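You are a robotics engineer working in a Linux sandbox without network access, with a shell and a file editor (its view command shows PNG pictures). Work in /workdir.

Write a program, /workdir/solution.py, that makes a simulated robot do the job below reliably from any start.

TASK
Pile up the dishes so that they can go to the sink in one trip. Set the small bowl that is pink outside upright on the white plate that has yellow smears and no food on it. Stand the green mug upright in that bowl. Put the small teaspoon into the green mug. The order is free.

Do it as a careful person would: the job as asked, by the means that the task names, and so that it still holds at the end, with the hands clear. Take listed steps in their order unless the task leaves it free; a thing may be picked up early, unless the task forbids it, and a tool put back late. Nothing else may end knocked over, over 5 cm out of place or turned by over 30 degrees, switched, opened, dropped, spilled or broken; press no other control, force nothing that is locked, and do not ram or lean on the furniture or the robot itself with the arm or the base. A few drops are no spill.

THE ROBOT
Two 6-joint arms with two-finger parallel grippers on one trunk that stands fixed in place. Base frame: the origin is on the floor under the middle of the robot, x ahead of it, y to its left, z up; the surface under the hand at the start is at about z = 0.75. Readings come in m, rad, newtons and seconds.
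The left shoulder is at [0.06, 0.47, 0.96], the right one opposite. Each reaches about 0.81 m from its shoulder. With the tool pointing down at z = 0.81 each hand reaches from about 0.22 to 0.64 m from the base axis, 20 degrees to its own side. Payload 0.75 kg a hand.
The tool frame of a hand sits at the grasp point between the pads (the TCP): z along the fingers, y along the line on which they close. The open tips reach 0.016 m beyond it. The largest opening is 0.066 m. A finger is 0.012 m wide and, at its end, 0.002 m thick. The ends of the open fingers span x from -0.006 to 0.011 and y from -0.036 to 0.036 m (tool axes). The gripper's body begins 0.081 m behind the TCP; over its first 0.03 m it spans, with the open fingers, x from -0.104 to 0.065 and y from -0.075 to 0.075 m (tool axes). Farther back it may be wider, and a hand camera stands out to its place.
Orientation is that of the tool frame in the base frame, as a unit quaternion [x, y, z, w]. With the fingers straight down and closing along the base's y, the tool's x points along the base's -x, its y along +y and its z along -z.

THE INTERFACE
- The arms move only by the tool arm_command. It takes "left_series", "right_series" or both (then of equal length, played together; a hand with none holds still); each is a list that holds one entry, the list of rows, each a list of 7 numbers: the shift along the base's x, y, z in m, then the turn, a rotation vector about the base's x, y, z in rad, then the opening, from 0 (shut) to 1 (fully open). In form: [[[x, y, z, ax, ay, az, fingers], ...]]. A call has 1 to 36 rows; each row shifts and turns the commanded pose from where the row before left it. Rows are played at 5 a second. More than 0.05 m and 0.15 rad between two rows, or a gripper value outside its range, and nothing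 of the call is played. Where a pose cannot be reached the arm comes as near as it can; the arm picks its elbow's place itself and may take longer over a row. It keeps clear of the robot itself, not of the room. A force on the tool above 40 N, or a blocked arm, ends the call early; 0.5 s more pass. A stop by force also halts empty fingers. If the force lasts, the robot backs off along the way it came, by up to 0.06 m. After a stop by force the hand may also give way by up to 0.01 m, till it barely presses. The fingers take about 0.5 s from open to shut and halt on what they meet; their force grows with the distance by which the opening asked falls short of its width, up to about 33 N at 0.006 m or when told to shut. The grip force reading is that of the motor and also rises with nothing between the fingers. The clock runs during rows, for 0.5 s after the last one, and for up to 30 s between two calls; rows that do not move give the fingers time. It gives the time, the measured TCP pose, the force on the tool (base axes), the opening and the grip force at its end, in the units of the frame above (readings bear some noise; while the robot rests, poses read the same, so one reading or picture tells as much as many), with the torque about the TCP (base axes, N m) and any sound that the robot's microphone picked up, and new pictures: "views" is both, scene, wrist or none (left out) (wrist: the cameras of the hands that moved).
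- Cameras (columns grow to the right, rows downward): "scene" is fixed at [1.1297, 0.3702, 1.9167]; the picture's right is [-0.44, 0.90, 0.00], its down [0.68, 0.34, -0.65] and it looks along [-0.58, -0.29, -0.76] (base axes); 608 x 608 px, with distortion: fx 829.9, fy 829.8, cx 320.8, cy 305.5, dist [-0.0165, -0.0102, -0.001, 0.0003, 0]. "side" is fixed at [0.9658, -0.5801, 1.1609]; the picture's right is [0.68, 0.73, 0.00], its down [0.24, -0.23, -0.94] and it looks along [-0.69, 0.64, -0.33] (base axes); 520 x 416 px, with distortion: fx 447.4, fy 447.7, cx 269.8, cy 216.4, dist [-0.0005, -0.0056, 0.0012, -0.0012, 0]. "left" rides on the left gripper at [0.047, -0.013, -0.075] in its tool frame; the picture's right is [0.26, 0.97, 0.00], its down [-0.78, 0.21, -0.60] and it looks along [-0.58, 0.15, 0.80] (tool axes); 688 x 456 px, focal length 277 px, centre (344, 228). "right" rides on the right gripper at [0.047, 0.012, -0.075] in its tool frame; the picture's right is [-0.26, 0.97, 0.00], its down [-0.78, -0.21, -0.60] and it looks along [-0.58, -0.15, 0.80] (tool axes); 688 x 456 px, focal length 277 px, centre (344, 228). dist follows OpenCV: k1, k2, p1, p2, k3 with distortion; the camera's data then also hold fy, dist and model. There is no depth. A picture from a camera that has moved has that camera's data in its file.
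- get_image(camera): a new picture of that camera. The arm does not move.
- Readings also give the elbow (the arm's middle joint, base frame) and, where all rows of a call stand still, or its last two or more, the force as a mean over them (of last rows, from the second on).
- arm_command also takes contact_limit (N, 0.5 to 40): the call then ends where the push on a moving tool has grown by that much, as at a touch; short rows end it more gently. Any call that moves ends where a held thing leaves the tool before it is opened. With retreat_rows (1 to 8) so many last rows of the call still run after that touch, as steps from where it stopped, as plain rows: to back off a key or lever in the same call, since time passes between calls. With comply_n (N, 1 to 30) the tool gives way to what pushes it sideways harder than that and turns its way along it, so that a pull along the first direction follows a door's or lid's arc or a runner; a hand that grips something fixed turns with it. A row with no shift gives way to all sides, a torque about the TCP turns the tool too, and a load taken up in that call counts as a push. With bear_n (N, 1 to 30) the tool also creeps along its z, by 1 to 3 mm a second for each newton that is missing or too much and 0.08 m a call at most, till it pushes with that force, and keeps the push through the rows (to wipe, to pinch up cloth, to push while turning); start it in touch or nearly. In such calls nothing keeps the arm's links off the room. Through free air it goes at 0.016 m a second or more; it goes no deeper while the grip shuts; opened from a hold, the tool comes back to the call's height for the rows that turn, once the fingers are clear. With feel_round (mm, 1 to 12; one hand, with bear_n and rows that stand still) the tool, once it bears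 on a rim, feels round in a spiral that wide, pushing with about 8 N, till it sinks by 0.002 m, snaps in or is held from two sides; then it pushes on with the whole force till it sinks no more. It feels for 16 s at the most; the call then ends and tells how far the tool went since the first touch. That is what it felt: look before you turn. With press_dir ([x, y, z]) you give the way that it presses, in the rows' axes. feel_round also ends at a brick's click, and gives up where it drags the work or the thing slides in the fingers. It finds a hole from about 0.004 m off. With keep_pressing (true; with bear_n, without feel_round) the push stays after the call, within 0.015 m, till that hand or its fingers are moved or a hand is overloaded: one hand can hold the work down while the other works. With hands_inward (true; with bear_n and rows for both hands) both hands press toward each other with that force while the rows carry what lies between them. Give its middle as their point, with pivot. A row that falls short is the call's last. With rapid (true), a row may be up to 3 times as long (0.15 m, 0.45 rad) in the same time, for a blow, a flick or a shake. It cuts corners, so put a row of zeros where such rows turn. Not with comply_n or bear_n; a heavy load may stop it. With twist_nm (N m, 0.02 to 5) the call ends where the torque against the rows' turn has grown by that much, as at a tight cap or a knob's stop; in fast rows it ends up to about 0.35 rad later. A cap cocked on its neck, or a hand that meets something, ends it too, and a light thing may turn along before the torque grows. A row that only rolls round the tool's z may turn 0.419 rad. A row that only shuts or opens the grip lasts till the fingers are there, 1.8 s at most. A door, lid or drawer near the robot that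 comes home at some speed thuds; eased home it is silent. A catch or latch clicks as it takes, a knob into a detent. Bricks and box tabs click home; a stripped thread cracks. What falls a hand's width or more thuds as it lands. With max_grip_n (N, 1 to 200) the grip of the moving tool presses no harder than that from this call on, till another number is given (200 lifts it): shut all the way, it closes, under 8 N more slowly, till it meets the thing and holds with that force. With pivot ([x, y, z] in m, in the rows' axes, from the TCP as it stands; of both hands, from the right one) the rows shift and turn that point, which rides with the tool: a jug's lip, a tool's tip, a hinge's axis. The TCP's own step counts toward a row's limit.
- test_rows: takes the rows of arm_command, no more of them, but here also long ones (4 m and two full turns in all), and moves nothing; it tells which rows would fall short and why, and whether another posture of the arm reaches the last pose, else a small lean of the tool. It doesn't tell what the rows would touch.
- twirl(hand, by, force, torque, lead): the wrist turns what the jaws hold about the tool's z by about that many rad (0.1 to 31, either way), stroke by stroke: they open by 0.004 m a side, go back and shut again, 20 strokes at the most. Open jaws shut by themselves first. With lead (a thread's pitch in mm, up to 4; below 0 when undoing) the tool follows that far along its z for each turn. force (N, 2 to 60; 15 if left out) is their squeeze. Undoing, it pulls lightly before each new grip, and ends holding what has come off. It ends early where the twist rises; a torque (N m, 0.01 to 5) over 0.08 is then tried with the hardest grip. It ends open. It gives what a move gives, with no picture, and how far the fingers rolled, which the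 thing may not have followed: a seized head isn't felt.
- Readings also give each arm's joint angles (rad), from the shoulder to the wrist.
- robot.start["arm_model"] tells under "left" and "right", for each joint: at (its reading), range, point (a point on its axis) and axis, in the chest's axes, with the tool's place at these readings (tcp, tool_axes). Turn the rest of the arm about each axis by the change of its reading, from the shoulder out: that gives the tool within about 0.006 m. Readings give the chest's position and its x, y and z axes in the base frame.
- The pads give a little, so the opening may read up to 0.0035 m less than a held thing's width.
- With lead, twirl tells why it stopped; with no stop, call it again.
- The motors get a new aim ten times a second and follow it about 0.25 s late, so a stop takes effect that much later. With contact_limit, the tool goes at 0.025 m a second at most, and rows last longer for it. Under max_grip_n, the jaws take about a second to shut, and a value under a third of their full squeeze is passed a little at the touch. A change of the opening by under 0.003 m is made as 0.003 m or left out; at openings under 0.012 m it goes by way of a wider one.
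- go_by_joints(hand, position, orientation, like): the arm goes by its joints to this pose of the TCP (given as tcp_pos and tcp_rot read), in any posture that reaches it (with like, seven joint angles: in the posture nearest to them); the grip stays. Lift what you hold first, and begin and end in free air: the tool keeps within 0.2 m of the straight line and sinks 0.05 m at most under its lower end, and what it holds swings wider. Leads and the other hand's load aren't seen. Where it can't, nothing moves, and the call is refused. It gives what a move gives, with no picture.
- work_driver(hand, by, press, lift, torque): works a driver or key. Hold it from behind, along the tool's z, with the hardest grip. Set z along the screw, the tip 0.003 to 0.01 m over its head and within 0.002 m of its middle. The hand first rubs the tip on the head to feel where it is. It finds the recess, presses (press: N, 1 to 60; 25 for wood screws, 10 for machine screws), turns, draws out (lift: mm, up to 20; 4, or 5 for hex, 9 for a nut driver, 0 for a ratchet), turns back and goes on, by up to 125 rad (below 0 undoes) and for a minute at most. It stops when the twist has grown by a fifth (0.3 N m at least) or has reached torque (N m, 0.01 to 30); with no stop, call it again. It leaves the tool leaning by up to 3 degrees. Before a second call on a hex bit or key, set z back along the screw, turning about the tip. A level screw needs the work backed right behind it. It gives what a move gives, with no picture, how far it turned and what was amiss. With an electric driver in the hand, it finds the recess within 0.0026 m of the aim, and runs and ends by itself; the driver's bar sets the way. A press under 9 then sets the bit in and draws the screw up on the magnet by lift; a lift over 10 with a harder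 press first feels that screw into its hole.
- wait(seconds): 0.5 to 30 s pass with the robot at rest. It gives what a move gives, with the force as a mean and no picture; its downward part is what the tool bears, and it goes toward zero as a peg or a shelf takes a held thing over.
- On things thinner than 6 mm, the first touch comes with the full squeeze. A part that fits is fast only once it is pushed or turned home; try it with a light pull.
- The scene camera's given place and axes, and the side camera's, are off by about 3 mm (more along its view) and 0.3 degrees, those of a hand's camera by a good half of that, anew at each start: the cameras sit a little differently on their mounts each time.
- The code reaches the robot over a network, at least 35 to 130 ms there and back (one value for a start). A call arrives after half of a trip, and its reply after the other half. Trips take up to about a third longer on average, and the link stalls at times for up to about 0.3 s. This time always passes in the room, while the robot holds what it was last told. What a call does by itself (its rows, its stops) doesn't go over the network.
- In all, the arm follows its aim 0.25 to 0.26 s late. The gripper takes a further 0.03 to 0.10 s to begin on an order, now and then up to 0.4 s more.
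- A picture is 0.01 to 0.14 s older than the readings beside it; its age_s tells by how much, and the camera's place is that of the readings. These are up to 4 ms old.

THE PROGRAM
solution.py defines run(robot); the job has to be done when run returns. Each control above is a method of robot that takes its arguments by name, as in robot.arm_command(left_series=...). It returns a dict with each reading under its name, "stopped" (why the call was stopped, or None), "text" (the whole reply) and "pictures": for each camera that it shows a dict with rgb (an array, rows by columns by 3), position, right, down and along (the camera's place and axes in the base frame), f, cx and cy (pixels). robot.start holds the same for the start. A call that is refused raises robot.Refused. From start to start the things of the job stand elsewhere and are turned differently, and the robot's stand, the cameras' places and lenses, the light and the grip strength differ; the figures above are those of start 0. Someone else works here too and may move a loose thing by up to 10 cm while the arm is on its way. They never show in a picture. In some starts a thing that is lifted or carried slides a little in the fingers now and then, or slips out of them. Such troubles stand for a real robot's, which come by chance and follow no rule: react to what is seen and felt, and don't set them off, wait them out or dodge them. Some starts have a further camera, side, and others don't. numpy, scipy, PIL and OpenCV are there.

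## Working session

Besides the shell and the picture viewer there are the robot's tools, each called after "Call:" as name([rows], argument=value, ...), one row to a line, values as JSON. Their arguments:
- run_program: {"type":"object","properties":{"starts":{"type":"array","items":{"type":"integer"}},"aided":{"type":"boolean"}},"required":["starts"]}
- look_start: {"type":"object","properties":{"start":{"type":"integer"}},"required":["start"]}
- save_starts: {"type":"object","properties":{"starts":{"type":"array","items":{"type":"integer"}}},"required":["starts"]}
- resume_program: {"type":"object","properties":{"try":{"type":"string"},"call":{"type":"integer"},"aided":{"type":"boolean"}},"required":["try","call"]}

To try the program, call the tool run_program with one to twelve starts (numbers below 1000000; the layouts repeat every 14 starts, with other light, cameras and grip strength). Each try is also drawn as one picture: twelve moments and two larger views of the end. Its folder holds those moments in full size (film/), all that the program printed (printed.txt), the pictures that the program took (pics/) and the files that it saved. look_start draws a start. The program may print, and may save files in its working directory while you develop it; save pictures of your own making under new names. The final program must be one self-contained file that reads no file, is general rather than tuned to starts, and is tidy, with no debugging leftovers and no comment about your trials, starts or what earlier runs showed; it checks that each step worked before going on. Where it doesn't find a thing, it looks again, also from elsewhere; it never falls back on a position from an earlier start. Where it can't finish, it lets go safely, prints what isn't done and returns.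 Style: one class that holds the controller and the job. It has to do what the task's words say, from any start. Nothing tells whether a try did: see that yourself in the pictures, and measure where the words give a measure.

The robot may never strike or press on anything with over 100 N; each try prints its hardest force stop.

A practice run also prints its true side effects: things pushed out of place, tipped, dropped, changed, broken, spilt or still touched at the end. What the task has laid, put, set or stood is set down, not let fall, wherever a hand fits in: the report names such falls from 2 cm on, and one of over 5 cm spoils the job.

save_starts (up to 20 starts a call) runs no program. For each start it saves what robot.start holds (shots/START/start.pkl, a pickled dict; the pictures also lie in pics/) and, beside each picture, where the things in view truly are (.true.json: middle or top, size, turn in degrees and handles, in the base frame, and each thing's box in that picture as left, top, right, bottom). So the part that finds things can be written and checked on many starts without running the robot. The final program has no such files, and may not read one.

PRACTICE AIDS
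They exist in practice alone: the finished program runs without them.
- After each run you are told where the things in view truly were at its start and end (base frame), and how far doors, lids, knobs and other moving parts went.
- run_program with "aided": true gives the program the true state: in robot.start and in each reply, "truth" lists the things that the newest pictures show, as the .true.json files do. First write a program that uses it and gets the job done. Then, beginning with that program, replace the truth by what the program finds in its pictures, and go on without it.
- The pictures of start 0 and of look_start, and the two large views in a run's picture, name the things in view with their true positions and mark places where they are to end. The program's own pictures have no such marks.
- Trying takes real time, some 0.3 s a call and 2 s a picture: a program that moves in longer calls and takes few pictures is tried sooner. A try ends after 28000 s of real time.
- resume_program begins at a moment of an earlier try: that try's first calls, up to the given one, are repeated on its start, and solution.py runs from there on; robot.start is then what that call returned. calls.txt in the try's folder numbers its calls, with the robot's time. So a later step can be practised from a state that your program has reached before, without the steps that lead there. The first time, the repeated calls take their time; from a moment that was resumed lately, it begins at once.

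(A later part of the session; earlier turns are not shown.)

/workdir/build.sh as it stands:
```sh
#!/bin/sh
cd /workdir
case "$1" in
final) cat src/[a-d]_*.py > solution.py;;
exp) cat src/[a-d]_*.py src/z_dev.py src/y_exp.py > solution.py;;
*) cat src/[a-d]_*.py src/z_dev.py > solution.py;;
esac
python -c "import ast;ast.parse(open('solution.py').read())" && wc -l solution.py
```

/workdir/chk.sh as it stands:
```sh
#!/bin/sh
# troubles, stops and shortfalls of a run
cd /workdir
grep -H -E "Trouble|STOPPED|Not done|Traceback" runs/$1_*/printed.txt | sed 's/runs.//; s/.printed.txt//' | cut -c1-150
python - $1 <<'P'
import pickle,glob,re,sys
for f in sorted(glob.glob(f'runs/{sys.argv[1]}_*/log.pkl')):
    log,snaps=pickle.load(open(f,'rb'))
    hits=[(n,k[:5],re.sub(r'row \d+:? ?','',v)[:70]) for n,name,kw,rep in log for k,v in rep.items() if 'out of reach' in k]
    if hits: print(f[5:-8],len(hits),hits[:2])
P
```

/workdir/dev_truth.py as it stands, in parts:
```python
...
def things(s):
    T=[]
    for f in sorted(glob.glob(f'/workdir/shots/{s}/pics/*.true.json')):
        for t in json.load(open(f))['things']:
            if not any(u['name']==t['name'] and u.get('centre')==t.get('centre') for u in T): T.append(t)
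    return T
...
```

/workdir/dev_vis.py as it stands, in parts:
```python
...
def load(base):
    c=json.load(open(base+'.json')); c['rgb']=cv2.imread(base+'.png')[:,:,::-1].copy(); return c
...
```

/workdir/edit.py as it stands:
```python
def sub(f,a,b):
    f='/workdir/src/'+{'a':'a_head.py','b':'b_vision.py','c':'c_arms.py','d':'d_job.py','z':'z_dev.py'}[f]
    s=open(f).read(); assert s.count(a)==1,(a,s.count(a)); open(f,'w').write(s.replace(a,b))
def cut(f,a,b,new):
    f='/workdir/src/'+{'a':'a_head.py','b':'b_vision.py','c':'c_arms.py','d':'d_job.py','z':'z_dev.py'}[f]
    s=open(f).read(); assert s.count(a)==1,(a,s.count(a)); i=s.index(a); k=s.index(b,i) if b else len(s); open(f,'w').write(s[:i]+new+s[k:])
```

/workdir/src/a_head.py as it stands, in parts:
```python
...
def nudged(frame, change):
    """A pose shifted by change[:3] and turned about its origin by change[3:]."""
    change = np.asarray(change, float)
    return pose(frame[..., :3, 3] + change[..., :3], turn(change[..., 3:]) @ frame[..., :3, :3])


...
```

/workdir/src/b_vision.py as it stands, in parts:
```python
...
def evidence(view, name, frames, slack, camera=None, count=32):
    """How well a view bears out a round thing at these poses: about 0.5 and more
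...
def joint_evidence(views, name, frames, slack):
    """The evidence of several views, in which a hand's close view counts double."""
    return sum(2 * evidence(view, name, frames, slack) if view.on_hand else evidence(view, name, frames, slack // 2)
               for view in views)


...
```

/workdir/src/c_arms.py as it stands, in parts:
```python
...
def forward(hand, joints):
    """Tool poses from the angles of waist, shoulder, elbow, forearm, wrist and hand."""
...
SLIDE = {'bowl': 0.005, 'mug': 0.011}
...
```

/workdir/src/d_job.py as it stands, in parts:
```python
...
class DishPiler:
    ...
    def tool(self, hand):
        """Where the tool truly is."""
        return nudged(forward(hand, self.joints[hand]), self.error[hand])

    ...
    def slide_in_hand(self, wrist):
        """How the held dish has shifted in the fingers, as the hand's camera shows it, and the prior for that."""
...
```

```bash
cd /workdir && python - <<'P'
import pickle,numpy as np
np.set_printoptions(precision=2,suppress=True,linewidth=200)
rows=pickle.load(open('/tmp/sl_base.pkl','rb'))
for r in rows:
    if r[8]<0.05: print(r[0],r[1],r[2],np.round(r[3:8]),np.round(r[8:10],2))
P
```

```text
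040_start202 46 mug [ 4.  0. -6.  2.  5.] [-0.11  0.54]
044_start100 27 bowl [-3.  4. -4.  5.  1.] [0.01 0.13]
044_start119 57 mug [ 7.  2. -4.  3.  4.] [-0.01  0.56]
045_start211 27 bowl [-1. -1. -8.  2.  6.] [-0.01  0.1 ]
045_start212 16 bowl [ 2. -1. -6.  4.  0.] [0.04 0.11]
045_start213 50 mug [ 7.  8. -8.  2.  7.] [-0.08  0.34]
045_start218 77 mug [12.  2. -6.  2.  5.] [-0.04  0.36]
045_start220 20 bowl [-13.  11. -10.   3.   8.] [-0.11  0.05]
045_start220 24 bowl [-13.  11.  -8.   1.   6.] [0.03 0.05]
045_start221 22 bowl [ 8.  2. -7.  4.  2.] [-0.   0.1]
046_start229 56 mug [ 8. 21. -4.  2.  2.] [-0.04  0.54]
046_start231 21 bowl [-3. 10. -8.  5.  1.] [-0.05  0.18]
047_start118 47 mug [15. -8. -2.  0.  1.] [0.05 0.51]
047_start125 44 mug [16. -6. -6.  3.  1.] [0.   0.46]
047_start96 30 bowl [8. 4. 3. 1. 3.] [0.03 0.1 ]
056_start134 57 bowl [-0.  0. -3. 37. 34.] [-0.    0.12]
056_start134 90 mug [ 6.  3. -6.  1.  9.] [-0.37  0.5 ]
056_start134 95 mug [ 4.  8. -2.  1.  8.] [-0.36  0.49]
056_start134 98 mug [ 2.  6. -5.  2.  8.] [-0.29  0.5 ]
059_start132 36 mug [ -1. -17.   4.   3.   5.] [-0.33  0.41]
059_start132 39 mug [ -2. -18.   4.   2.   6.] [-0.15  0.39]
059_start132 62 bowl [ 6. -3. -7.  4.  0.] [0.02 0.09]
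059_start132 66 bowl [ 5. -2. -5.  1.  4.] [-0.    0.09]
059_start132 69 bowl [ 4. -1. -3.  1.  3.] [-0.03  0.09]
061_start132 19 bowl [ 5. -0. -4.  2.  2.] [-0.    0.12]
061_start132 22 bowl [ 4. -1. -4.  1.  4.] [-0.08  0.12]
061_start132 46 mug [12. -7. -4.  1.  2.] [-0.23  0.48]
061_start132 76 mug [10.  4. -3.  2.  4.] [-0.14  0.17]
061_start132 86 mug [18. -0.  1.  3.  4.] [0.04 0.18]
061_start134 72 mug [ 4. -3. -3.  1.  6.] [-0.24  0.6 ]
064_start250 23 bowl [-0.  1. -7.  3.  4.] [-0.02  0.07]
065_start258 53 mug [13.  1. -2.  1.  0.] [0.04 0.56]
065_start260 29 bowl [-0. -2. -9.  3.  7.] [-0.47  0.22]
065_start260 33 bowl [-3. -2. -8.  0.  5.] [-0.28  0.23]
065_start262 23 bowl [ 3.  1. -7.  4.  7.] [-0.01  0.04]
065_start262 30 bowl [ 3.  1. -6.  0.  5.] [0.05 0.03]
065_start263 55 mug [ 13. -11.  -7.   3.   4.] [-0.29  0.39]
065_start265 54 mug [-5. -6. -3.  1.  6.] [-0.01  0.44]
065_start267 23 bowl [-4.  4. -7.  3.  1.] [-0.06  0.17]
065_start267 26 bowl [-5.  4. -7.  1.  3.] [-0.06  0.17]
065_start267 30 bowl [-5.  3. -8.  1.  4.] [-0.08  0.18]
066_start263 17 bowl [ 1. -4.  2.  9. 12.] [-0.75  0.14]
066_start263 21 bowl [  6.  -1. -12.   2.  11.] [0.02 0.07]
066_start277 17 bowl [  3.  -1. -10.   1.   3.] [-0.38  0.08]
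066_start277 22 bowl [-0. -1. -8.  3.  4.] [0.02 0.08]
066_start277 52 mug [ 4. -5. -6.  0.  3.] [-0.04  0.4 ]
068_start283 47 mug [-1.  9. -4.  2.  4.] [-0.07  0.49]
075_start311 17 bowl [ 9. -4. 13.  1.  1.] [-0.36  0.03]
075_start311 20 bowl [ 6. -1. 15.  2.  2.] [-0.4   0.04]
075_start311 23 bowl [ 7. -0. 13.  1.  2.] [-0.33  0.05]
075_start311 26 bowl [ 8. -2. 22.  0.  6.] [-0.47  0.  ]
075_start311 104 mug [ 3. -0.  2.  1.  3.] [0.01 0.21]
075_start317 25 bowl [11. -5. -7.  3.  2.] [-0.02  0.09]
075_start317 71 mug [ 6. -3.  4.  1.  2.] [0.04 0.32]
```

```bash
cd /workdir && PYTHONPATH=/workdir python - <<'P'
from edit import sub
sub('d','''    def slide_in_hand(self, wrist):
        """How the held dish has shifted in the fingers, as the hand's camera shows it, and the prior for that."""
        held = self.held
        upward = forward(held.hand, self.joints[held.hand])[2, :3]
        sinking = np.r_[-upward * (1, 0, 1) * SLIDE[held.name], 0.0, 0.0, 0.0]
''','''    def slide_in_hand(self, tool, *views):
        """How the held dish has shifted in the fingers of a tool at this pose, and the prior for that."""
        held = self.held
        sinking = np.r_[-tool[2, :3] * (1, 0, 1) * SLIDE[held.name], 0.0, 0.0, 0.0]
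''')
sub('d','''            return evidence(wrist, held.name, nudged(np.eye(4), slides) @ held.pose, slack, wrist.mount)
''','''            return joint_evidence(views, held.name, tool @ nudged(np.eye(4), slides) @ held.pose, slack)
''')
sub('d','''            slide, in_hand = self.slide_in_hand(wrist)
''','''            slide, in_hand = self.slide_in_hand(nudged(read, error), wrist)
''')
sub('d','''        if held:
            self.things[held.name] = nudged(read, rough) @ nudged(np.eye(4), slide) @ held.pose
''','''        if held:
            slide = self.slide_in_hand(nudged(read, rough), scene, wrist)[0]
            self.things[held.name] = nudged(read, rough) @ nudged(np.eye(4), slide) @ held.pose
''')
P
cat > dev_sl3.py <<'P'
import pickle,numpy as np,sys
np.set_printoptions(precision=2,suppress=True,linewidth=200)
A={r[:2]:r for r in pickle.load(open(f'/tmp/sl_{sys.argv[1]}.pkl','rb'))}
B={r[:2]:r for r in pickle.load(open(f'/tmp/sl_{sys.argv[2]}.pkl','rb'))}
for name in ('bowl','mug'):
    ks=[k for k in B if k in A and A[k][2]==name]
    for X in (A,B):
        E=np.array([X[k][3:] for k in ks]); print(name,len(ks),'rms',np.sqrt((E[:,:3]**2).mean(0)),'tilt',np.sqrt(((E[:,3]-E[:,4])**2).mean()).round(2),'scene',E[:,5].mean().round(3),(E[:,5]<0.05).sum(),'wrist',E[:,6].mean().round(3))
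for k in B:
    if k in A and (np.abs(np.subtract(A[k][3:6],B[k][3:6])).max()>5 or abs(A[k][6]-B[k][6])>4):
        print(k,A[k][2],np.round(A[k][3:8]),np.round(A[k][8:10],2),'->',np.round(B[k][3:7]),np.round(B[k][8:10],2))
P
time OMP_NUM_THREADS=1 OPENBLAS_NUM_THREADS=1 J=2 python dev_sl2.py two 2>&1 | tail -3; python dev_sl3.py base two
```

```text
 [ -0.17   0.1    0.23   0.49   0.74   0.79   0.89]
 [ -0.03   0.09   0.24   0.52   0.69   0.72   0.76]
 [  0.47   0.47   0.48   0.55   0.6    0.63   0.67]]
bowl 335 rms [5.31 5.23 4.77] tilt 2.65 scene 0.377 31 wrist 0.122
bowl 335 rms [5.37 5.09 2.96] tilt 2.08 scene 0.469 18 wrist 0.119
mug 432 rms [5.76 6.04 2.72] tilt 1.87 scene 0.445 23 wrist 0.496
mug 432 rms [5.36 5.67 2.61] tilt 1.43 scene 0.484 3 wrist 0.498
('040_start201', 15) bowl [ 6. -3. -7.  5.  1.] [0.07 0.32] -> [ 7. -1. -0.  0.] [0.71 0.37]
('040_start202', 46) mug [ 4.  0. -6.  2.  5.] [-0.11  0.54] -> [-3.  5.  1.  5.] [0.38 0.55]
('040_start207', 15) bowl [-1.  2. -7.  4.  1.] [0.28 0.1 ] -> [-2.  1. -2.  1.] [0.62 0.09]
('040_start207', 53) mug [ 2. -2. -6.  1.  2.] [0.17 0.4 ] -> [-4. -2.  0.  2.] [0.23 0.43]
('043_start201', 13) bowl [ 9.  0. -7.  4.  1.] [0.29 0.06] -> [ 9. -1. -1.  0.] [0.7 0.1]
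('044_start119', 57) mug [ 7.  2. -4.  3.  4.] [-0.01  0.56] -> [-1. -1. -0.  5.] [0.56 0.56]
('045_start213', 15) bowl [ 5. -5. -7.  5.  2.] [0.4  0.09] -> [ 4. -6. -0.  2.] [0.68 0.09]
('045_start213', 18) bowl [ 7. -4. -4.  2.  3.] [0.43 0.06] -> [ 6. -6.  1.  4.] [0.67 0.09]
('045_start213', 50) mug [ 7.  8. -8.  2.  7.] [-0.08  0.34] -> [ 0.  3. -6.  3.] [0.25 0.45]
('045_start216', 15) bowl [-2.  4. -8.  2.  3.] [0.28 0.07] -> [-3.  3.  0.  2.] [0.59 0.1 ]
('045_start217', 15) bowl [ 2. 10. -7.  3.  0.] [0.34 0.08] -> [ 0. 10.  1.  1.] [0.7  0.09]
('045_start218', 16) bowl [11. -2. -7.  3.  2.] [0.49 0.09] -> [10. -1. -1.  2.] [0.72 0.11]
('045_start219', 19) bowl [-4. 10.  8.  4.  2.] [0.3  0.07] -> [-0.  9.  2.  4.] [0.61 0.07]
('045_start221', 22) bowl [ 8.  2. -7.  4.  2.] [-0.   0.1] -> [ 8.  0. -0.  3.] [0.62 0.08]
('045_start221', 26) bowl [ 8.  1. -7.  2.  6.] [0.21 0.07] -> [ 7.  2. -1.  5.] [0.67 0.08]
('046_start223', 27) bowl [  6.   2. -10.   1.   4.] [0.3 0.1] -> [ 5.  2. -5.  4.] [0.48 0.1 ]
('046_start227', 15) bowl [-10.  17.  -4.   6.   2.] [0.72 0.1 ] -> [-8. 13. -0.  2.] [0.75 0.07]
('046_start229', 56) mug [ 8. 21. -4.  2.  2.] [-0.04  0.54] -> [2. 5. 1. 2.] [0.41 0.53]
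('046_start229', 61) mug [-1. 21. -2.  1.  2.] [0.28 0.54] -> [-3.  9. -2.  3.] [0.34 0.57]
('046_start231', 21) bowl [-3. 10. -8.  5.  1.] [-0.05  0.18] -> [-5. 11. -2.  3.] [0.6  0.15]
('047_start118', 47) mug [15. -8. -2.  0.  1.] [0.05 0.51] -> [ 7. -7.  1.  0.] [0.5  0.54]
('047_start125', 15) bowl [ 4. -2. -6.  2.  2.] [0.35 0.09] -> [ 4. -4. -0.  2.] [0.64 0.12]
('047_start125', 44) mug [16. -6. -6.  3.  1.] [0.   0.46] -> [ 5. -8. -0.  1.] [0.42 0.48]
('047_start231', 15) bowl [-4. 10. -9.  4.  1.] [0.12 0.1 ] -> [-6. 10. -2.  1.] [0.57 0.09]
('049_start241', 15) bowl [-4. -0. -7.  6.  1.] [0.48 0.13] -> [-4. -3. -1.  1.] [0.71 0.1 ]
('054_start131', 30) mug [ 0. -5.  2. 24. 18.] [0.26 0.38] -> [ 5. -1.  2. 20.] [0.31 0.36]
('056_start134', 90) mug [ 6.  3. -6.  1.  9.] [-0.37  0.5 ] -> [-2.  1. -0.  8.] [0.59 0.55]
('056_start134', 95) mug [ 4.  8. -2.  1.  8.] [-0.36  0.49] -> [3. 3. 5. 6.] [0.49 0.51]
('056_start134', 98) mug [ 2.  6. -5.  2.  8.] [-0.29  0.5 ] -> [3. 3. 5. 5.] [0.6  0.49]
('059_start132', 36) mug [ -1. -17.   4.   3.   5.] [-0.33  0.41] -> [ 7. -6. -1.  3.] [0.41 0.33]
('061_start131', 16) bowl [ 1.  0. -5.  4.  1.] [0.31 0.09] -> [ 1. -1.  1.  1.] [0.61 0.09]
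('061_start132', 46) mug [12. -7. -4.  1.  2.] [-0.23  0.48] -> [ 4. -1.  1.  2.] [0.23 0.59]
('061_start132', 76) mug [10.  4. -3.  2.  4.] [-0.14  0.17] -> [12.  5. 10.  7.] [0.46 0.01]
('061_start132', 81) mug [18. -1.  4.  3.  3.] [0.12 0.13] -> [10. -0.  5.  2.] [0.36 0.17]
('061_start132', 86) mug [18. -0.  1.  3.  4.] [0.04 0.18] -> [13.  1.  9.  4.] [0.34 0.12]
('061_start132', 89) mug [13.  1.  1.  3.  2.] [0.44 0.25] -> [11.  0.  6.  2.] [0.36 0.25]
('061_start134', 16) bowl [ 1. -1. -8.  6.  1.] [0.3  0.13] -> [ 3.  2. -1.  2.] [0.68 0.13]
('061_start134', 39) bowl [ 2. -0. -6.  5.  1.] [0.5  0.15] -> [ 1.  2. -1.  1.] [0.62 0.16]
('061_start134', 72) mug [ 4. -3. -3.  1.  6.] [-0.24  0.6 ] -> [-1.  1.  1.  6.] [0.59 0.62]
('061_start212', 50) mug [-1. 13. -4.  2.  1.] [0.07 0.51] -> [-2.  2. -0.  0.] [0.31 0.6 ]
('061_start213', 21) bowl [ 6. -5. -5.  3.  1.] [0.62 0.08] -> [ 3. -6. -0.  0.] [0.68 0.09]
('061_start213', 81) mug [ 6.  1.  8. 86. 76.] [0.27 0.28] -> [ 6. -3.  4. 78.] [0.53 0.31]
('061_start214', 47) mug [-1.  0. -3.  1.  2.] [0.31 0.52] -> [-1. -5. -9.  1.] [0.33 0.52]
('061_start216', 15) bowl [-4.  5. -7.  4.  1.] [0.31 0.09] -> [-5.  4. -0.  0.] [0.57 0.09]
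('064_start250', 23) bowl [-0.  1. -7.  3.  4.] [-0.02  0.07] -> [ 0. -0. -0.  5.] [0.69 0.1 ]
('064_start256', 107) mug [ 0.  3. -2.  5.  5.] [0.42 0.45] -> [ 2. -3. -1.  5.] [0.38 0.38]
('064_start256', 111) mug [-0.  5. -3.  3.  4.] [0.28 0.47] -> [ 1. -0. -0.  5.] [0.23 0.45]
('065_start258', 53) mug [13.  1. -2.  1.  0.] [0.04 0.56] -> [3. 1. 1. 0.] [0.58 0.58]
('065_start259', 17) bowl [-6. 11. -3.  5.  1.] [0.64 0.12] -> [-5.  8. -0.  0.] [0.68 0.09]
('065_start260', 24) bowl [-0. -5. -9.  4.  6.] [0.06 0.22] -> [-1. -7. -2.  4.] [0.42 0.19]
('065_start260', 29) bowl [-0. -2. -9.  3.  7.] [-0.47  0.22] -> [-5. -4. -2.  5.] [0.63 0.21]
('065_start260', 33) bowl [-3. -2. -8.  0.  5.] [-0.28  0.23] -> [-5. -6. -1.  3.] [0.6  0.22]
('065_start261', 24) bowl [ 9. -1.  1.  2.  4.] [0.24 0.28] -> [ 9.  2. -1.  6.] [0.24 0.24]
('065_start263', 55) mug [ 13. -11.  -7.   3.   4.] [-0.29  0.39] -> [ 5. -7.  1.  4.] [0.74 0.48]
('065_start265', 54) mug [-5. -6. -3.  1.  6.] [-0.01  0.44] -> [-3. -3.  2.  6.] [0.64 0.37]
('065_start265', 88) mug [-8.  0. -2. 11. 11.] [0.15 0.03] -> [-10.  -1.   3.  12.] [0.55 0.29]
('065_start267', 61) mug [ 1.  0. -2.  2. 10.] [0.23 0.63] -> [-5.  5.  2.  9.] [0.36 0.6 ]
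('066_start261', 55) mug [ 9.  5. -2.  3.  2.] [0.1 0.5] -> [ 5. -2.  0.  3.] [0.67 0.53]
('066_start263', 17) bowl [ 1. -4.  2.  9. 12.] [-0.75  0.14] -> [-0. -9. 16.  2.] [0.68 0.1 ]
('066_start263', 21) bowl [  6.  -1. -12.   2.  11.] [0.02 0.07] -> [ 6. -4. -3. 10.] [0.74 0.07]
('066_start263', 24) bowl [ 5. -2. -7.  3. 10.] [0.44 0.06] -> [ 7. -6. -3. 10.] [0.77 0.1 ]
('066_start271', 19) bowl [  3. -10.  -7.   2.   3.] [0.07 0.09] -> [  2. -12.  -0.   3.] [0.71 0.1 ]
('066_start277', 17) bowl [  3.  -1. -10.   1.   3.] [-0.38  0.08] -> [ 1. -1. -0.  4.] [0.55 0.09]
('066_start277', 22) bowl [-0. -1. -8.  3.  4.] [0.02 0.08] -> [-2. -0. -2.  5.] [0.52 0.08]
('066_start277', 52) mug [ 4. -5. -6.  0.  3.] [-0.04  0.4 ] -> [-3. -2. -0.  3.] [0.68 0.4 ]
('075_start283', 56) mug [-12.  14.   2.   5.  14.] [0.34 0.56] -> [-6.  6.  3. 12.] [0.47 0.68]
('075_start303', 30) bowl [-1.  7.  1.  1.  4.] [0.58 0.22] -> [-1.  5. -2.  6.] [0.62 0.22]
('075_start303', 33) bowl [-1.  6.  0.  0.  4.] [0.61 0.24] -> [-1.  5. -3.  5.] [0.6  0.22]
('075_start311', 17) bowl [ 9. -4. 13.  1.  1.] [-0.36  0.03] -> [ 9. -5.  1.  3.] [0.69 0.06]
('075_start311', 20) bowl [ 6. -1. 15.  2.  2.] [-0.4   0.04] -> [10. -2.  4.  4.] [ 0.59 -0.12]
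('075_start311', 23) bowl [ 7. -0. 13.  1.  2.] [-0.33  0.05] -> [10. -2.  2.  1.] [0.64 0.01]
('075_start311', 26) bowl [ 8. -2. 22.  0.  6.] [-0.47  0.  ] -> [11. -2.  4.  6.] [0.51 0.03]
('075_start311', 54) mug [  6. -10.  -1.   6.   1.] [0.35 0.12] -> [ 2. -8. -1.  2.] [0.41 0.21]
('075_start325', 52) mug [ 3. -5. -3.  4.  0.] [0.34 0.08] -> [-1. -4.  0.  0.] [0.34 0.24]
real	3m58.657s
user	7m41.651s
sys	0m3.897s
```

```bash
cd /workdir && PYTHONPATH=/workdir python - <<'P'
from edit import sub
sub('d','''        if held:
            slide = self.slide_in_hand(nudged(read, rough), scene, wrist)[0]
''','''        if held:
            # The hand's camera shows too little of the dish to tell a slide by itself.
            slide = self.slide_in_hand(nudged(read, rough), scene, wrist)[0]
''')
P
./build.sh
```

```text
2018 solution.py
```

Call:
run_program(starts=[311,263,132,134,283,213,265,260], aided=true)

```text
start 311: the program ran to its end; ended at 260 s after 179 calls; force stops 0; side effects: none; picture: runs/079_start311/film.png
truly, at the start (base frame, m): small bowl middle [0.277, 0.179, 0.781], turned -153.0 degrees; curry plate middle [0.366, -0.136, 0.764], turned 12.0 degrees; mug middle [0.504, 0.168, 0.797], turned 166.0 degrees; teaspoon middle [0.636, -0.207, 0.757], turned -174.0 degrees; tumbler middle [0.53, 0.345, 0.796], turned -90.0 degrees; toothpick holder middle [0.279, -0.311, 0.764], turned -46.0 degrees; mug middle [0.665, 0.325, 0.797], turned 110.0 degrees; holder cap middle [0.254, -0.334, 0.764], turned -49.0 degrees
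truly, at the end (base frame, m): small bowl middle [0.369, -0.135, 0.786], turned -126.0 degrees; curry plate middle [0.366, -0.136, 0.764], turned 12.0 degrees; mug middle [0.362, -0.139, 0.821], turned -150.0 degrees; teaspoon middle [0.38, -0.112, 0.843], turned -109.0 degrees; jug lid middle [0.482, -0.552, 0.97], turned 28.0 degrees; water jug middle [0.46, -0.564, 0.859], turned 28.0 degrees; holder cap middle [0.254, -0.334, 0.764], turned -49.0 degrees; toothpick holder middle [0.279, -0.311, 0.764], turned -46.0 degrees; yoghurt plate middle [0.296, -0.655, 0.764], turned -15.0 degrees; jug lid middle [0.551, -0.72, 0.997], turned 2.0 degrees; tumbler middle [0.53, 0.345, 0.796], turned -90.0 degrees
                                                                                                                                                                                                                                                                                                                                                                                                                                                                                                                                                                                                                                                                                                                                                                                                                                                                                                                                                                                                                                                                                                                                                                                                                                                                                                                                                                                                                                                                                                                                                                                                                                                                                                                                               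                                                                                                                                                                                                                                                                                                                                                                                                                                                                                                                                                                                                                                                                                                                                                                          
TILTS {'b': 0, 'p': 0, 'm': 3, 's': 120}
END calls 179 clock 260.4 cpu 25

start 263: the program ran to its end; ended at 227 s after 155 calls; force stops 0; side effects: none; picture: runs/079_start263/film.png
truly, at the start (base frame, m): small bowl middle [0.422, 0.145, 0.781], turned 34.0 degrees; curry plate middle [0.301, -0.099, 0.764], turned 79.0 degrees; mug middle [0.643, 0.088, 0.797], turned -134.0 degrees; teaspoon middle [0.529, -0.125, 0.757], turned 50.0 degrees; toothpick holder middle [0.279, -0.261, 0.764], turned -46.0 degrees; holder cap middle [0.255, -0.284, 0.764], turned -49.0 degrees
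truly, at the end (base frame, m): small bowl middle [0.303, -0.104, 0.786], turned 32.0 degrees; curry plate middle [0.3, -0.099, 0.764], turned 78.0 degrees; mug middle [0.294, -0.104, 0.821], turned -164.0 degrees; teaspoon middle [0.333, -0.108, 0.846], turned 179.0 degrees; jug lid middle [0.482, -0.502, 0.97], turned 28.0 degrees; water jug middle [0.46, -0.514, 0.859], turned 28.0 degrees; yoghurt plate middle [0.296, -0.605, 0.764], turned -15.0 degrees; holder cap middle [0.255, -0.284, 0.764], turned -49.0 degrees; jug lid middle [0.551, -0.67, 0.997], turned 2.0 degrees; toothpick holder middle [0.279, -0.261, 0.764], turned -46.0 degrees; water jug middle [0.529, -0.671, 0.869], turned 2.0 degrees; tumbler middle [0.53, 0.395, 0.796], turned -90.0 degrees
                                                                                                                                                                                                                                                                                                                                                                                                                                                                                                                                                                                                                                                                                                                                                                                                                                                                                                                                                                                                                                                                                                                                                                                                                                                                                                                                                                                                                                                                                                                                                                                                                                                                                      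                                                                                                                                                                                                                                                                                                                                                                                                                                                                                                                                                                                                                                                                                                                                                                                                                                    
TILTS {'b': 0, 'p': 0, 'm': 2, 's': 70}
END calls 155 clock 227.4 cpu 22

start 132: the program ran to its end; ended at 215 s after 147 calls; force stops 0; side effects: none; picture: runs/079_start132/film.png
truly, at the start (base frame, m): small bowl middle [0.33, 0.241, 0.781], turned 34.0 degrees; curry plate middle [0.288, -0.006, 0.764], turned -61.0 degrees; mug middle [0.659, 0.148, 0.797], turned 59.0 degrees; teaspoon middle [0.577, -0.072, 0.757], turned -107.0 degrees; toothpick holder middle [0.279, -0.211, 0.764], turned -46.0 degrees; holder cap middle [0.254, -0.234, 0.764], turned -49.0 degrees; tumbler middle [0.53, 0.445, 0.796], turned -90.0 degrees; bread crumb middle [0.61, 0.3, 0.752], turned -90.0 degrees; jug lid middle [0.482, -0.452, 0.97], turned 28.0 degrees; mug middle [0.665, 0.425, 0.797], turned 110.0 degrees; chicken scrap middle [0.63, -0.282, 0.765], turned -117.0 degrees
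truly, at the end (base frame, m): small bowl middle [0.284, -0.01, 0.786], turned 21.0 degrees; curry plate middle [0.288, -0.006, 0.764], turned -61.0 degrees; mug middle [0.293, -0.014, 0.821], turned -14.0 degrees; teaspoon middle [0.261, 0.003, 0.842], turned -63.0 degrees; jug lid middle [0.482, -0.452, 0.97], turned 28.0 degrees; water jug middle [0.46, -0.464, 0.859], turned 28.0 degrees; jug lid middle [0.551, -0.62, 0.997], turned 2.0 degrees; yoghurt plate middle [0.296, -0.555, 0.764], turned -15.0 degrees; water jug middle [0.529, -0.621, 0.869], turned 2.0 degrees; holder cap middle [0.254, -0.234, 0.764], turned -49.0 degrees; tumbler middle [0.53, 0.445, 0.796], turned -90.0 degrees; toothpick holder middle [0.279, -0.211, 0.764], turned -46.0 degrees
                                                                                                                                                                                                                                                                                                                                                                                                                                                                                                                                                                                                                                                                                                                                                                                                                                                                                                                                                                                                                                                                                                                                                                                                                                                                                                                                                                                                                                                                                                                                                                                                                                                                                      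                                                                                                                                                                                                                                                                                                                                                                                                                                                                                                                                                                                                                                                                                                                                                                                                                                    
TILTS {'b': 0, 'p': 0, 'm': 1, 's': 63}
END calls 147 clock 215.0 cpu 20

start 134: the program ran to its end; ended at 235 s after 156 calls; force stops 1, the hardest at 40 N; side effects: none; picture: runs/079_start134/film.png
truly, at the start (base frame, m): small bowl middle [0.278, 0.146, 0.781], turned 94.0 degrees; curry plate middle [0.34, -0.224, 0.764], turned -120.0 degrees; mug middle [0.648, -0.099, 0.797], turned -139.0 degrees; teaspoon middle [0.621, -0.366, 0.757], turned -176.0 degrees; tumbler middle [0.53, 0.245, 0.796], turned -90.0 degrees; toothpick holder middle [0.279, -0.411, 0.764], turned -46.0 degrees; bread crumb middle [0.61, 0.1, 0.752], turned -90.0 degrees; holder cap middle [0.255, -0.434, 0.764], turned -49.0 degrees; mug middle [0.665, 0.225, 0.797], turned 110.0 degrees
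truly, at the end (base frame, m): small bowl middle [0.337, -0.215, 0.786], turned 75.0 degrees; curry plate middle [0.34, -0.224, 0.764], turned -120.0 degrees; mug middle [0.337, -0.222, 0.821], turned -99.0 degrees; teaspoon middle [0.328, -0.194, 0.842], turned -21.0 degrees; jug lid middle [0.482, -0.652, 0.97], turned 28.0 degrees; holder cap middle [0.255, -0.434, 0.764], turned -49.0 degrees; toothpick holder middle [0.279, -0.411, 0.764], turned -46.0 degrees; water jug middle [0.46, -0.664, 0.859], turned 28.0 degrees; yoghurt plate middle [0.296, -0.755, 0.764], turned -15.0 degrees
                                                                                                                                                                                                                                                                                                                                                                                                                                                                                                                                                                                                                                                                                                                                                                                                                                                                                                                                                                                                                                                                                                                                                                                                                                                                                                                                                                                                                                                                                                                                                                                                                                                                                                                                                                                                                                                                      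                                                                                                                                                                                                                                                                                                                                                                                                                                                                                                                                                                                                                                                   
TILTS {'b': 0, 'p': 0, 'm': 6, 's': 105}
END calls 156 clock 235.2 cpu 21

start 283: the program ran to its end; ended at 349 s after 215 calls; force stops 1, the hardest at 40 N; side effects: none; picture: runs/079_start283/film.png
truly, at the start (base frame, m): small bowl middle [0.277, 0.179, 0.781], turned -153.0 degrees; curry plate middle [0.366, -0.136, 0.764], turned 12.0 degrees; mug middle [0.504, 0.168, 0.797], turned 166.0 degrees; teaspoon middle [0.636, -0.207, 0.757], turned -174.0 degrees; toothpick holder middle [0.279, -0.311, 0.764], turned -46.0 degrees; holder cap middle [0.255, -0.334, 0.764], turned -49.0 degrees; tumbler middle [0.53, 0.345, 0.796], turned -90.0 degrees
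truly, at the end (base frame, m): small bowl middle [0.364, -0.146, 0.786], turned -108.0 degrees; curry plate middle [0.366, -0.136, 0.764], turned 12.0 degrees; mug middle [0.363, -0.137, 0.821], turned 92.0 degrees; teaspoon middle [0.375, -0.168, 0.843], turned 151.0 degrees; jug lid middle [0.482, -0.552, 0.97], turned 28.0 degrees; water jug middle [0.46, -0.564, 0.859], turned 28.0 degrees; holder cap middle [0.255, -0.334, 0.764], turned -49.0 degrees; toothpick holder middle [0.279, -0.311, 0.764], turned -46.0 degrees; yoghurt plate middle [0.296, -0.655, 0.764], turned -15.0 degrees; jug lid middle [0.551, -0.72, 0.997], turned 2.0 degrees; tumbler middle [0.53, 0.345, 0.796], turned -90.0 degrees
                                                                                                                                                                                                                                                                                                                                                                                                                                                                                                                                                                                                                                                                                                                                                                                                                                                                                                                                                                                                                                                                                                                                                                                                                                                                                                                                                                                                                                                                                                                                                                                                                                                                                                                                                 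                                                                                                                                                                                                                                                                                                                                                                                                                                                                                                                                                                                                                                                                                                                                                                         
TILTS {'b': 0, 'p': 0, 'm': 2, 's': 67}
END calls 215 clock 349.1 cpu 31

start 213: the program ran to its end; ended at 282 s after 186 calls; force stops 0; side effects: none; picture: runs/079_start213/film.png
truly, at the start (base frame, m): small bowl middle [0.277, 0.179, 0.781], turned -153.0 degrees; curry plate middle [0.366, -0.136, 0.764], turned 12.0 degrees; mug middle [0.504, 0.168, 0.797], turned 166.0 degrees; teaspoon middle [0.636, -0.207, 0.757], turned -174.0 degrees; toothpick holder middle [0.279, -0.311, 0.764], turned -46.0 degrees; holder cap middle [0.255, -0.334, 0.764], turned -49.0 degrees; tumbler middle [0.53, 0.345, 0.796], turned -90.0 degrees; bread crumb middle [0.617, 0.211, 0.752], turned 10.0 degrees
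truly, at the end (base frame, m): small bowl middle [0.367, -0.139, 0.786], turned -124.0 degrees; curry plate middle [0.366, -0.136, 0.764], turned 12.0 degrees; mug middle [0.358, -0.138, 0.822], turned -179.0 degrees; teaspoon middle [0.385, -0.151, 0.842], turned 133.0 degrees; jug lid middle [0.482, -0.552, 0.97], turned 28.0 degrees; water jug middle [0.46, -0.564, 0.859], turned 28.0 degrees; holder cap middle [0.255, -0.334, 0.764], turned -49.0 degrees; toothpick holder middle [0.279, -0.311, 0.764], turned -46.0 degrees; yoghurt plate middle [0.296, -0.655, 0.764], turned -15.0 degrees; jug lid middle [0.551, -0.72, 0.997], turned 2.0 degrees; tumbler middle [0.53, 0.345, 0.796], turned -90.0 degrees
                                                                                                                                                                                                                                                                                                                                                                                                                                                                                                                                                                                                                                                                                                                                                                                                                                                                                                                                                                                                                                                                                                                                                                                                                                                                                                                                                                                                                                                                                                                                                                                                                                                                                                                                               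                                                                                                                                                                                                                                                                                                                                                                                                                                                                                                                                                                                                                                                                                                                                                                           
TILTS {'b': 0, 'p': 0, 'm': 2, 's': 62}
END calls 186 clock 281.6 cpu 26

start 265: the program ran to its end; ended at 235 s after 156 calls; force stops 0; side effects: none; picture: runs/079_start265/film.png
truly, at the start (base frame, m): small bowl middle [0.342, 0.226, 0.781], turned 90.0 degrees; curry plate middle [0.335, -0.065, 0.764], turned -178.0 degrees; mug middle [0.58, 0.105, 0.797], turned -122.0 degrees; teaspoon middle [0.625, -0.204, 0.757], turned -177.0 degrees; tumbler middle [0.53, 0.345, 0.796], turned -90.0 degrees; toothpick holder middle [0.279, -0.311, 0.764], turned -46.0 degrees; bread crumb middle [0.61, 0.2, 0.752], turned -90.0 degrees; holder cap middle [0.254, -0.334, 0.764], turned -49.0 degrees
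truly, at the end (base frame, m): small bowl middle [0.336, -0.067, 0.786], turned 71.0 degrees; curry plate middle [0.335, -0.065, 0.764], turned -178.0 degrees; mug middle [0.328, -0.072, 0.821], turned -150.0 degrees; teaspoon middle [0.345, -0.043, 0.842], turned -86.0 degrees; jug lid middle [0.482, -0.552, 0.97], turned 28.0 degrees; water jug middle [0.46, -0.564, 0.859], turned 28.0 degrees; holder cap middle [0.254, -0.334, 0.764], turned -49.0 degrees; toothpick holder middle [0.279, -0.311, 0.764], turned -46.0 degrees; yoghurt plate middle [0.296, -0.655, 0.764], turned -15.0 degrees; jug lid middle [0.551, -0.72, 0.997], turned 2.0 degrees; tumbler middle [0.53, 0.345, 0.796], turned -90.0 degrees
                                                                                                                                                                                                                                                                                                                                                                                                                                                                                                                                                                                                                                                                                                                                                                                                                                                                                                                                                                                                                                                                                                                                                                                                                                                                                                                                                                                                                                                                                                                                                                                                                                                                                                                                               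                                                                                                                                                                                                                                                                                                                                                                                                                                                                                                                                                                                                                                                                                                                                                                           
TILTS {'b': 0, 'p': 0, 'm': 6, 's': 61}
END calls 156 clock 234.6 cpu 21

start 260: the program ran to its end; ended at 307 s after 202 calls; force stops 0; side effects: none; picture: runs/079_start260/film.png
truly, at the start (base frame, m): small bowl middle [0.278, 0.146, 0.781], turned 94.0 degrees; curry plate middle [0.34, -0.224, 0.764], turned -120.0 degrees; mug middle [0.648, -0.099, 0.797], turned -139.0 degrees; teaspoon middle [0.621, -0.366, 0.757], turned -176.0 degrees; toothpick holder middle [0.279, -0.411, 0.764], turned -46.0 degrees; holder cap middle [0.255, -0.434, 0.764], turned -49.0 degrees; jug lid middle [0.482, -0.652, 0.97], turned 28.0 degrees; chicken scrap middle [0.63, -0.482, 0.765], turned -117.0 degrees; water jug middle [0.46, -0.664, 0.859], turned 28.0 degrees; chicken bone middle [0.645, -0.489, 0.766], turned -142.0 degrees; tumbler middle [0.53, 0.245, 0.796], turned -90.0 degrees; chicken scrap middle [0.651, -0.509, 0.767], turned -70.0 degrees
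truly, at the end (base frame, m): small bowl middle [0.341, -0.218, 0.786], turned 81.0 degrees; curry plate middle [0.34, -0.224, 0.764], turned -120.0 degrees; mug middle [0.34, -0.226, 0.822], turned -90.0 degrees; teaspoon middle [0.327, -0.197, 0.843], turned -44.0 degrees; jug lid middle [0.482, -0.652, 0.97], turned 28.0 degrees; holder cap middle [0.255, -0.434, 0.764], turned -49.0 degrees; toothpick holder middle [0.279, -0.411, 0.764], turned -46.0 degrees; water jug middle [0.46, -0.664, 0.859], turned 28.0 degrees; yoghurt plate middle [0.296, -0.755, 0.764], turned -15.0 degrees
                                                                                                                                                                                                                                                                                                                                                                                                                                                                                                                                                                                                                                                                                                                                                                                                                                                                                                                                                                                                                                                                                                                                                                                                                                                                                                                                                                                                                                                                                                                                                                                                                                                                                                                                                                                                                                                                       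                                                                                                                                                                                                                                                                                                                                                                                                                                                                                                                                                                                                                                                   
TILTS {'b': 0, 'p': 0, 'm': 3, 's': 63}
END calls 202 clock 307.0 cpu 29
```

```bash
cd /workdir && sh chk.sh 079; grep -H SLIDE runs/079_*/printed.txt | sed 's/runs.079_start//; s/.printed.txt//' | cut -c1-90 | head -50; for s in 134 265; do echo $s; grep -E "SURVEY|UNDONE|land|PLAN" runs/079_start$s/printed.txt | cut -c1-170; done
```

```text
079_start134:56 STOPPED stopped in row 8 (right hand): the force on the tool passed its limit 
079_start260:Trouble: the spoon is not where it was
079_start283:Trouble: the mug cannot be carried to its place
079_start283:68 STOPPED stopped in row 7 (left hand): the force on the tool passed its limit a
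079_start283:134 STOPPED stopped in row 5 (right hand): the held thing left the tool; the comma
079_start283:Trouble: the right arm was stopped: stopped in row 5 (right hand): the held thing left the tool; the commanded pose is now the measured o
213:158 SLIDE spoon [ -2.  12. -10.] g0.0074 T72 z1.005
260:182 SLIDE spoon [-7.  2. -5.] g0.0070 T40 z0.876
263:20 SLIDE bowl [-3. -2.  7.] g0.0089 T6 z0.846
265:136 SLIDE spoon [-24. -11.  -3.] g0.0074 T41 z0.940
265:137 SLIDE spoon [ 7. 19.  2.] g0.0074 T73 z1.000
311:84 SLIDE mug [-3.  1.  9.] g0.0036 T1 z0.897
311:158 SLIDE spoon [ 1. 11. -3.] g0.0073 T39 z0.862
134
5 7s SURVEY m (0.662 -0.086 0.750 t0)[-1 1 0 T0] b (0.280 0.147 0.750 t0)[2 1 0 T0] p (0.342 -0.221 0.750 t0)[2 3 -0 T0] s (0.617 -0.364 0.750 t0)[-4 2 0 T0]
UNDONE ['bowl', 'mug', 'spoon']
PLAN bowl right 0.23 direct elbow 1.02 tilt 20 20 
PLAN bowl right 0.09 direct elbow 1.18 tilt 20 20 
37 land [ 9.7  7.1  2.8 -0.3]
41 54s SURVEY m (0.662 -0.086 0.750 t0)[-1 1 0 T0] b (0.337 -0.218 0.755 t0)[-0 2 0 T0] p (0.341 -0.222 0.750 t0)[1 2 -0 T0] s (0.617 -0.364 0.750 t0)[-4 2 0 T0]
UNDONE ['mug', 'spoon']
PLAN mug right 5.02 direct elbow 0.90 tilt 45 45 
69 land [ 9.   5.3  2.9 -0.9]
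73 110s SURVEY m (0.345 -0.200 0.775 t6)[-3 2 0 T6] b (0.337 -0.212 0.755 t0)[0 3 0 T0] p (0.341 -0.221 0.750 t0)[1 3 -0 T0] s (0.617 -0.364 0.750 t0)[-4 2 0 T0]
UNDONE ['spoon']
PLAN spoon right 5.42 relay elbow 1.21 tilt 27 27 along -33 skew -30
89 land [19.1 15.9 11.8  8.2  5.1  5.3  5.3]
106 land [12.6  8.3  2.6  0.3]
110 157s SURVEY m (0.346 -0.200 0.775 t7)[-2 2 0 T6] b (0.338 -0.212 0.755 t0)[1 3 0 T0] p (0.341 -0.221 0.750 t0)[1 3 -0 T0] s (0.566 -0.308 0.750 t0)[1 4 0 T13]
UNDONE ['spoon']
PLAN spoon right 1.58 direct elbow 1.00 tilt 0 72 along -33 skew 0
128 land [17.3 16.5 15.  11.4  5.8  2.2  2.   1.8  1.8]
148 land [ 2.3 -1.5]
152 226s SURVEY m (0.344 -0.200 0.775 t6)[-1 1 -0 T6] b (0.337 -0.212 0.755 t0)[0 3 0 T0] p (0.341 -0.221 0.750 t0)[1 3 -0 T0]
UNDONE []
265
5 8s SURVEY m (0.585 0.119 0.750 t0)[-6 -2 1 T0] b (0.335 0.226 0.750 t0)[-7 -0 0 T0] p (0.327 -0.066 0.750 t0)[-8 -1 0 T0] s (0.622 -0.207 0.750 t0)[-3 -3 0 T0]
UNDONE ['bowl', 'mug', 'spoon']
PLAN bowl left 0.10 direct elbow 2.31 tilt 22 22 
35 land [12.   9.5  4.6  1.  -1.5]
39 51s SURVEY m (0.584 0.119 0.750 t0)[-7 -2 1 T0] b (0.327 -0.068 0.755 t0)[-7 -2 0 T0] p (0.329 -0.067 0.750 t0)[-6 -2 0 T0] s (0.623 -0.207 0.750 t0)[-2 -3 0 T0]
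UNDONE ['mug', 'spoon']
PLAN mug left 1.66 direct elbow 1.13 tilt 30 30 
76 land [9.6 6.5 3.  2.3 1.2 1. ]
80 103s SURVEY m (0.341 -0.067 0.774 t6)[-9 -1 -0 T6] b (0.328 -0.068 0.755 t0)[-8 -1 0 T0] p (0.329 -0.067 0.750 t0)[-6 -2 0 T0] s (0.623 -0.207 0.750 t0)[-2 -3 0 T0]
UNDONE ['spoon']
PLAN spoon right 4.71 relay elbow 0.96 tilt 27 27 along -33 skew 0
91 land [19.1 14.6 10.4  6.   3.2  3.2  3.3]
108 land [11.1  8.2  3.4 -1.7]
112 147s SURVEY m (0.341 -0.067 0.774 t6)[-9 -2 -0 T6] b (0.328 -0.069 0.755 t0)[-8 -2 0 T0] p (0.329 -0.067 0.750 t0)[-6 -2 0 T0] s (0.530 -0.209 0.750 t0)[-2 -3 0 T0]
UNDONE ['spoon']
PLAN spoon right 2.00 direct elbow 1.02 tilt 0 72 along -33 skew 0
129 land [17.  13.1  9.3  3.1  0.7 -2.6 -3.6 -3.8 -3.8]
148 land [ 3.  -1.4]
152 220s SURVEY m (0.341 -0.067 0.774 t7)[-7 -1 -0 T6] b (0.328 -0.068 0.755 t0)[-8 -1 0 T0] p (0.329 -0.067 0.750 t0)[-6 -2 0 T0]
UNDONE []
```

```bash
cd /workdir && ./build.sh final && awk 'length>120' solution.py | head -3; cp solution.py bak/final_080.py && cp -r src bak/src_080 && diff bak/final_078.py solution.py
```

```text
1900 solution.py
1323,1324c1323,1324
<     def slide_in_hand(self, wrist):
<         """How the held dish has shifted in the fingers, as the hand's camera shows it, and the prior for that."""
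---
>     def slide_in_hand(self, tool, *views):
>         """How the held dish has shifted in the fingers of a tool at this pose, and the prior for that."""
1326,1327c1326
<         upward = forward(held.hand, self.joints[held.hand])[2, :3]
<         sinking = np.r_[-upward * (1, 0, 1) * SLIDE[held.name], 0.0, 0.0, 0.0]
---
>         sinking = np.r_[-tool[2, :3] * (1, 0, 1) * SLIDE[held.name], 0.0, 0.0, 0.0]
1331c1330
<             return evidence(wrist, held.name, nudged(np.eye(4), slides) @ held.pose, slack, wrist.mount)
---
>             return joint_evidence(views, held.name, tool @ nudged(np.eye(4), slides) @ held.pose, slack)
1356c1355
<             slide, in_hand = self.slide_in_hand(wrist)
---
>             slide, in_hand = self.slide_in_hand(nudged(read, error), wrist)
1371a1371,1372
>             # The hand's camera shows too little of the dish to tell a slide by itself.
>             slide = self.slide_in_hand(nudged(read, rough), scene, wrist)[0]
```

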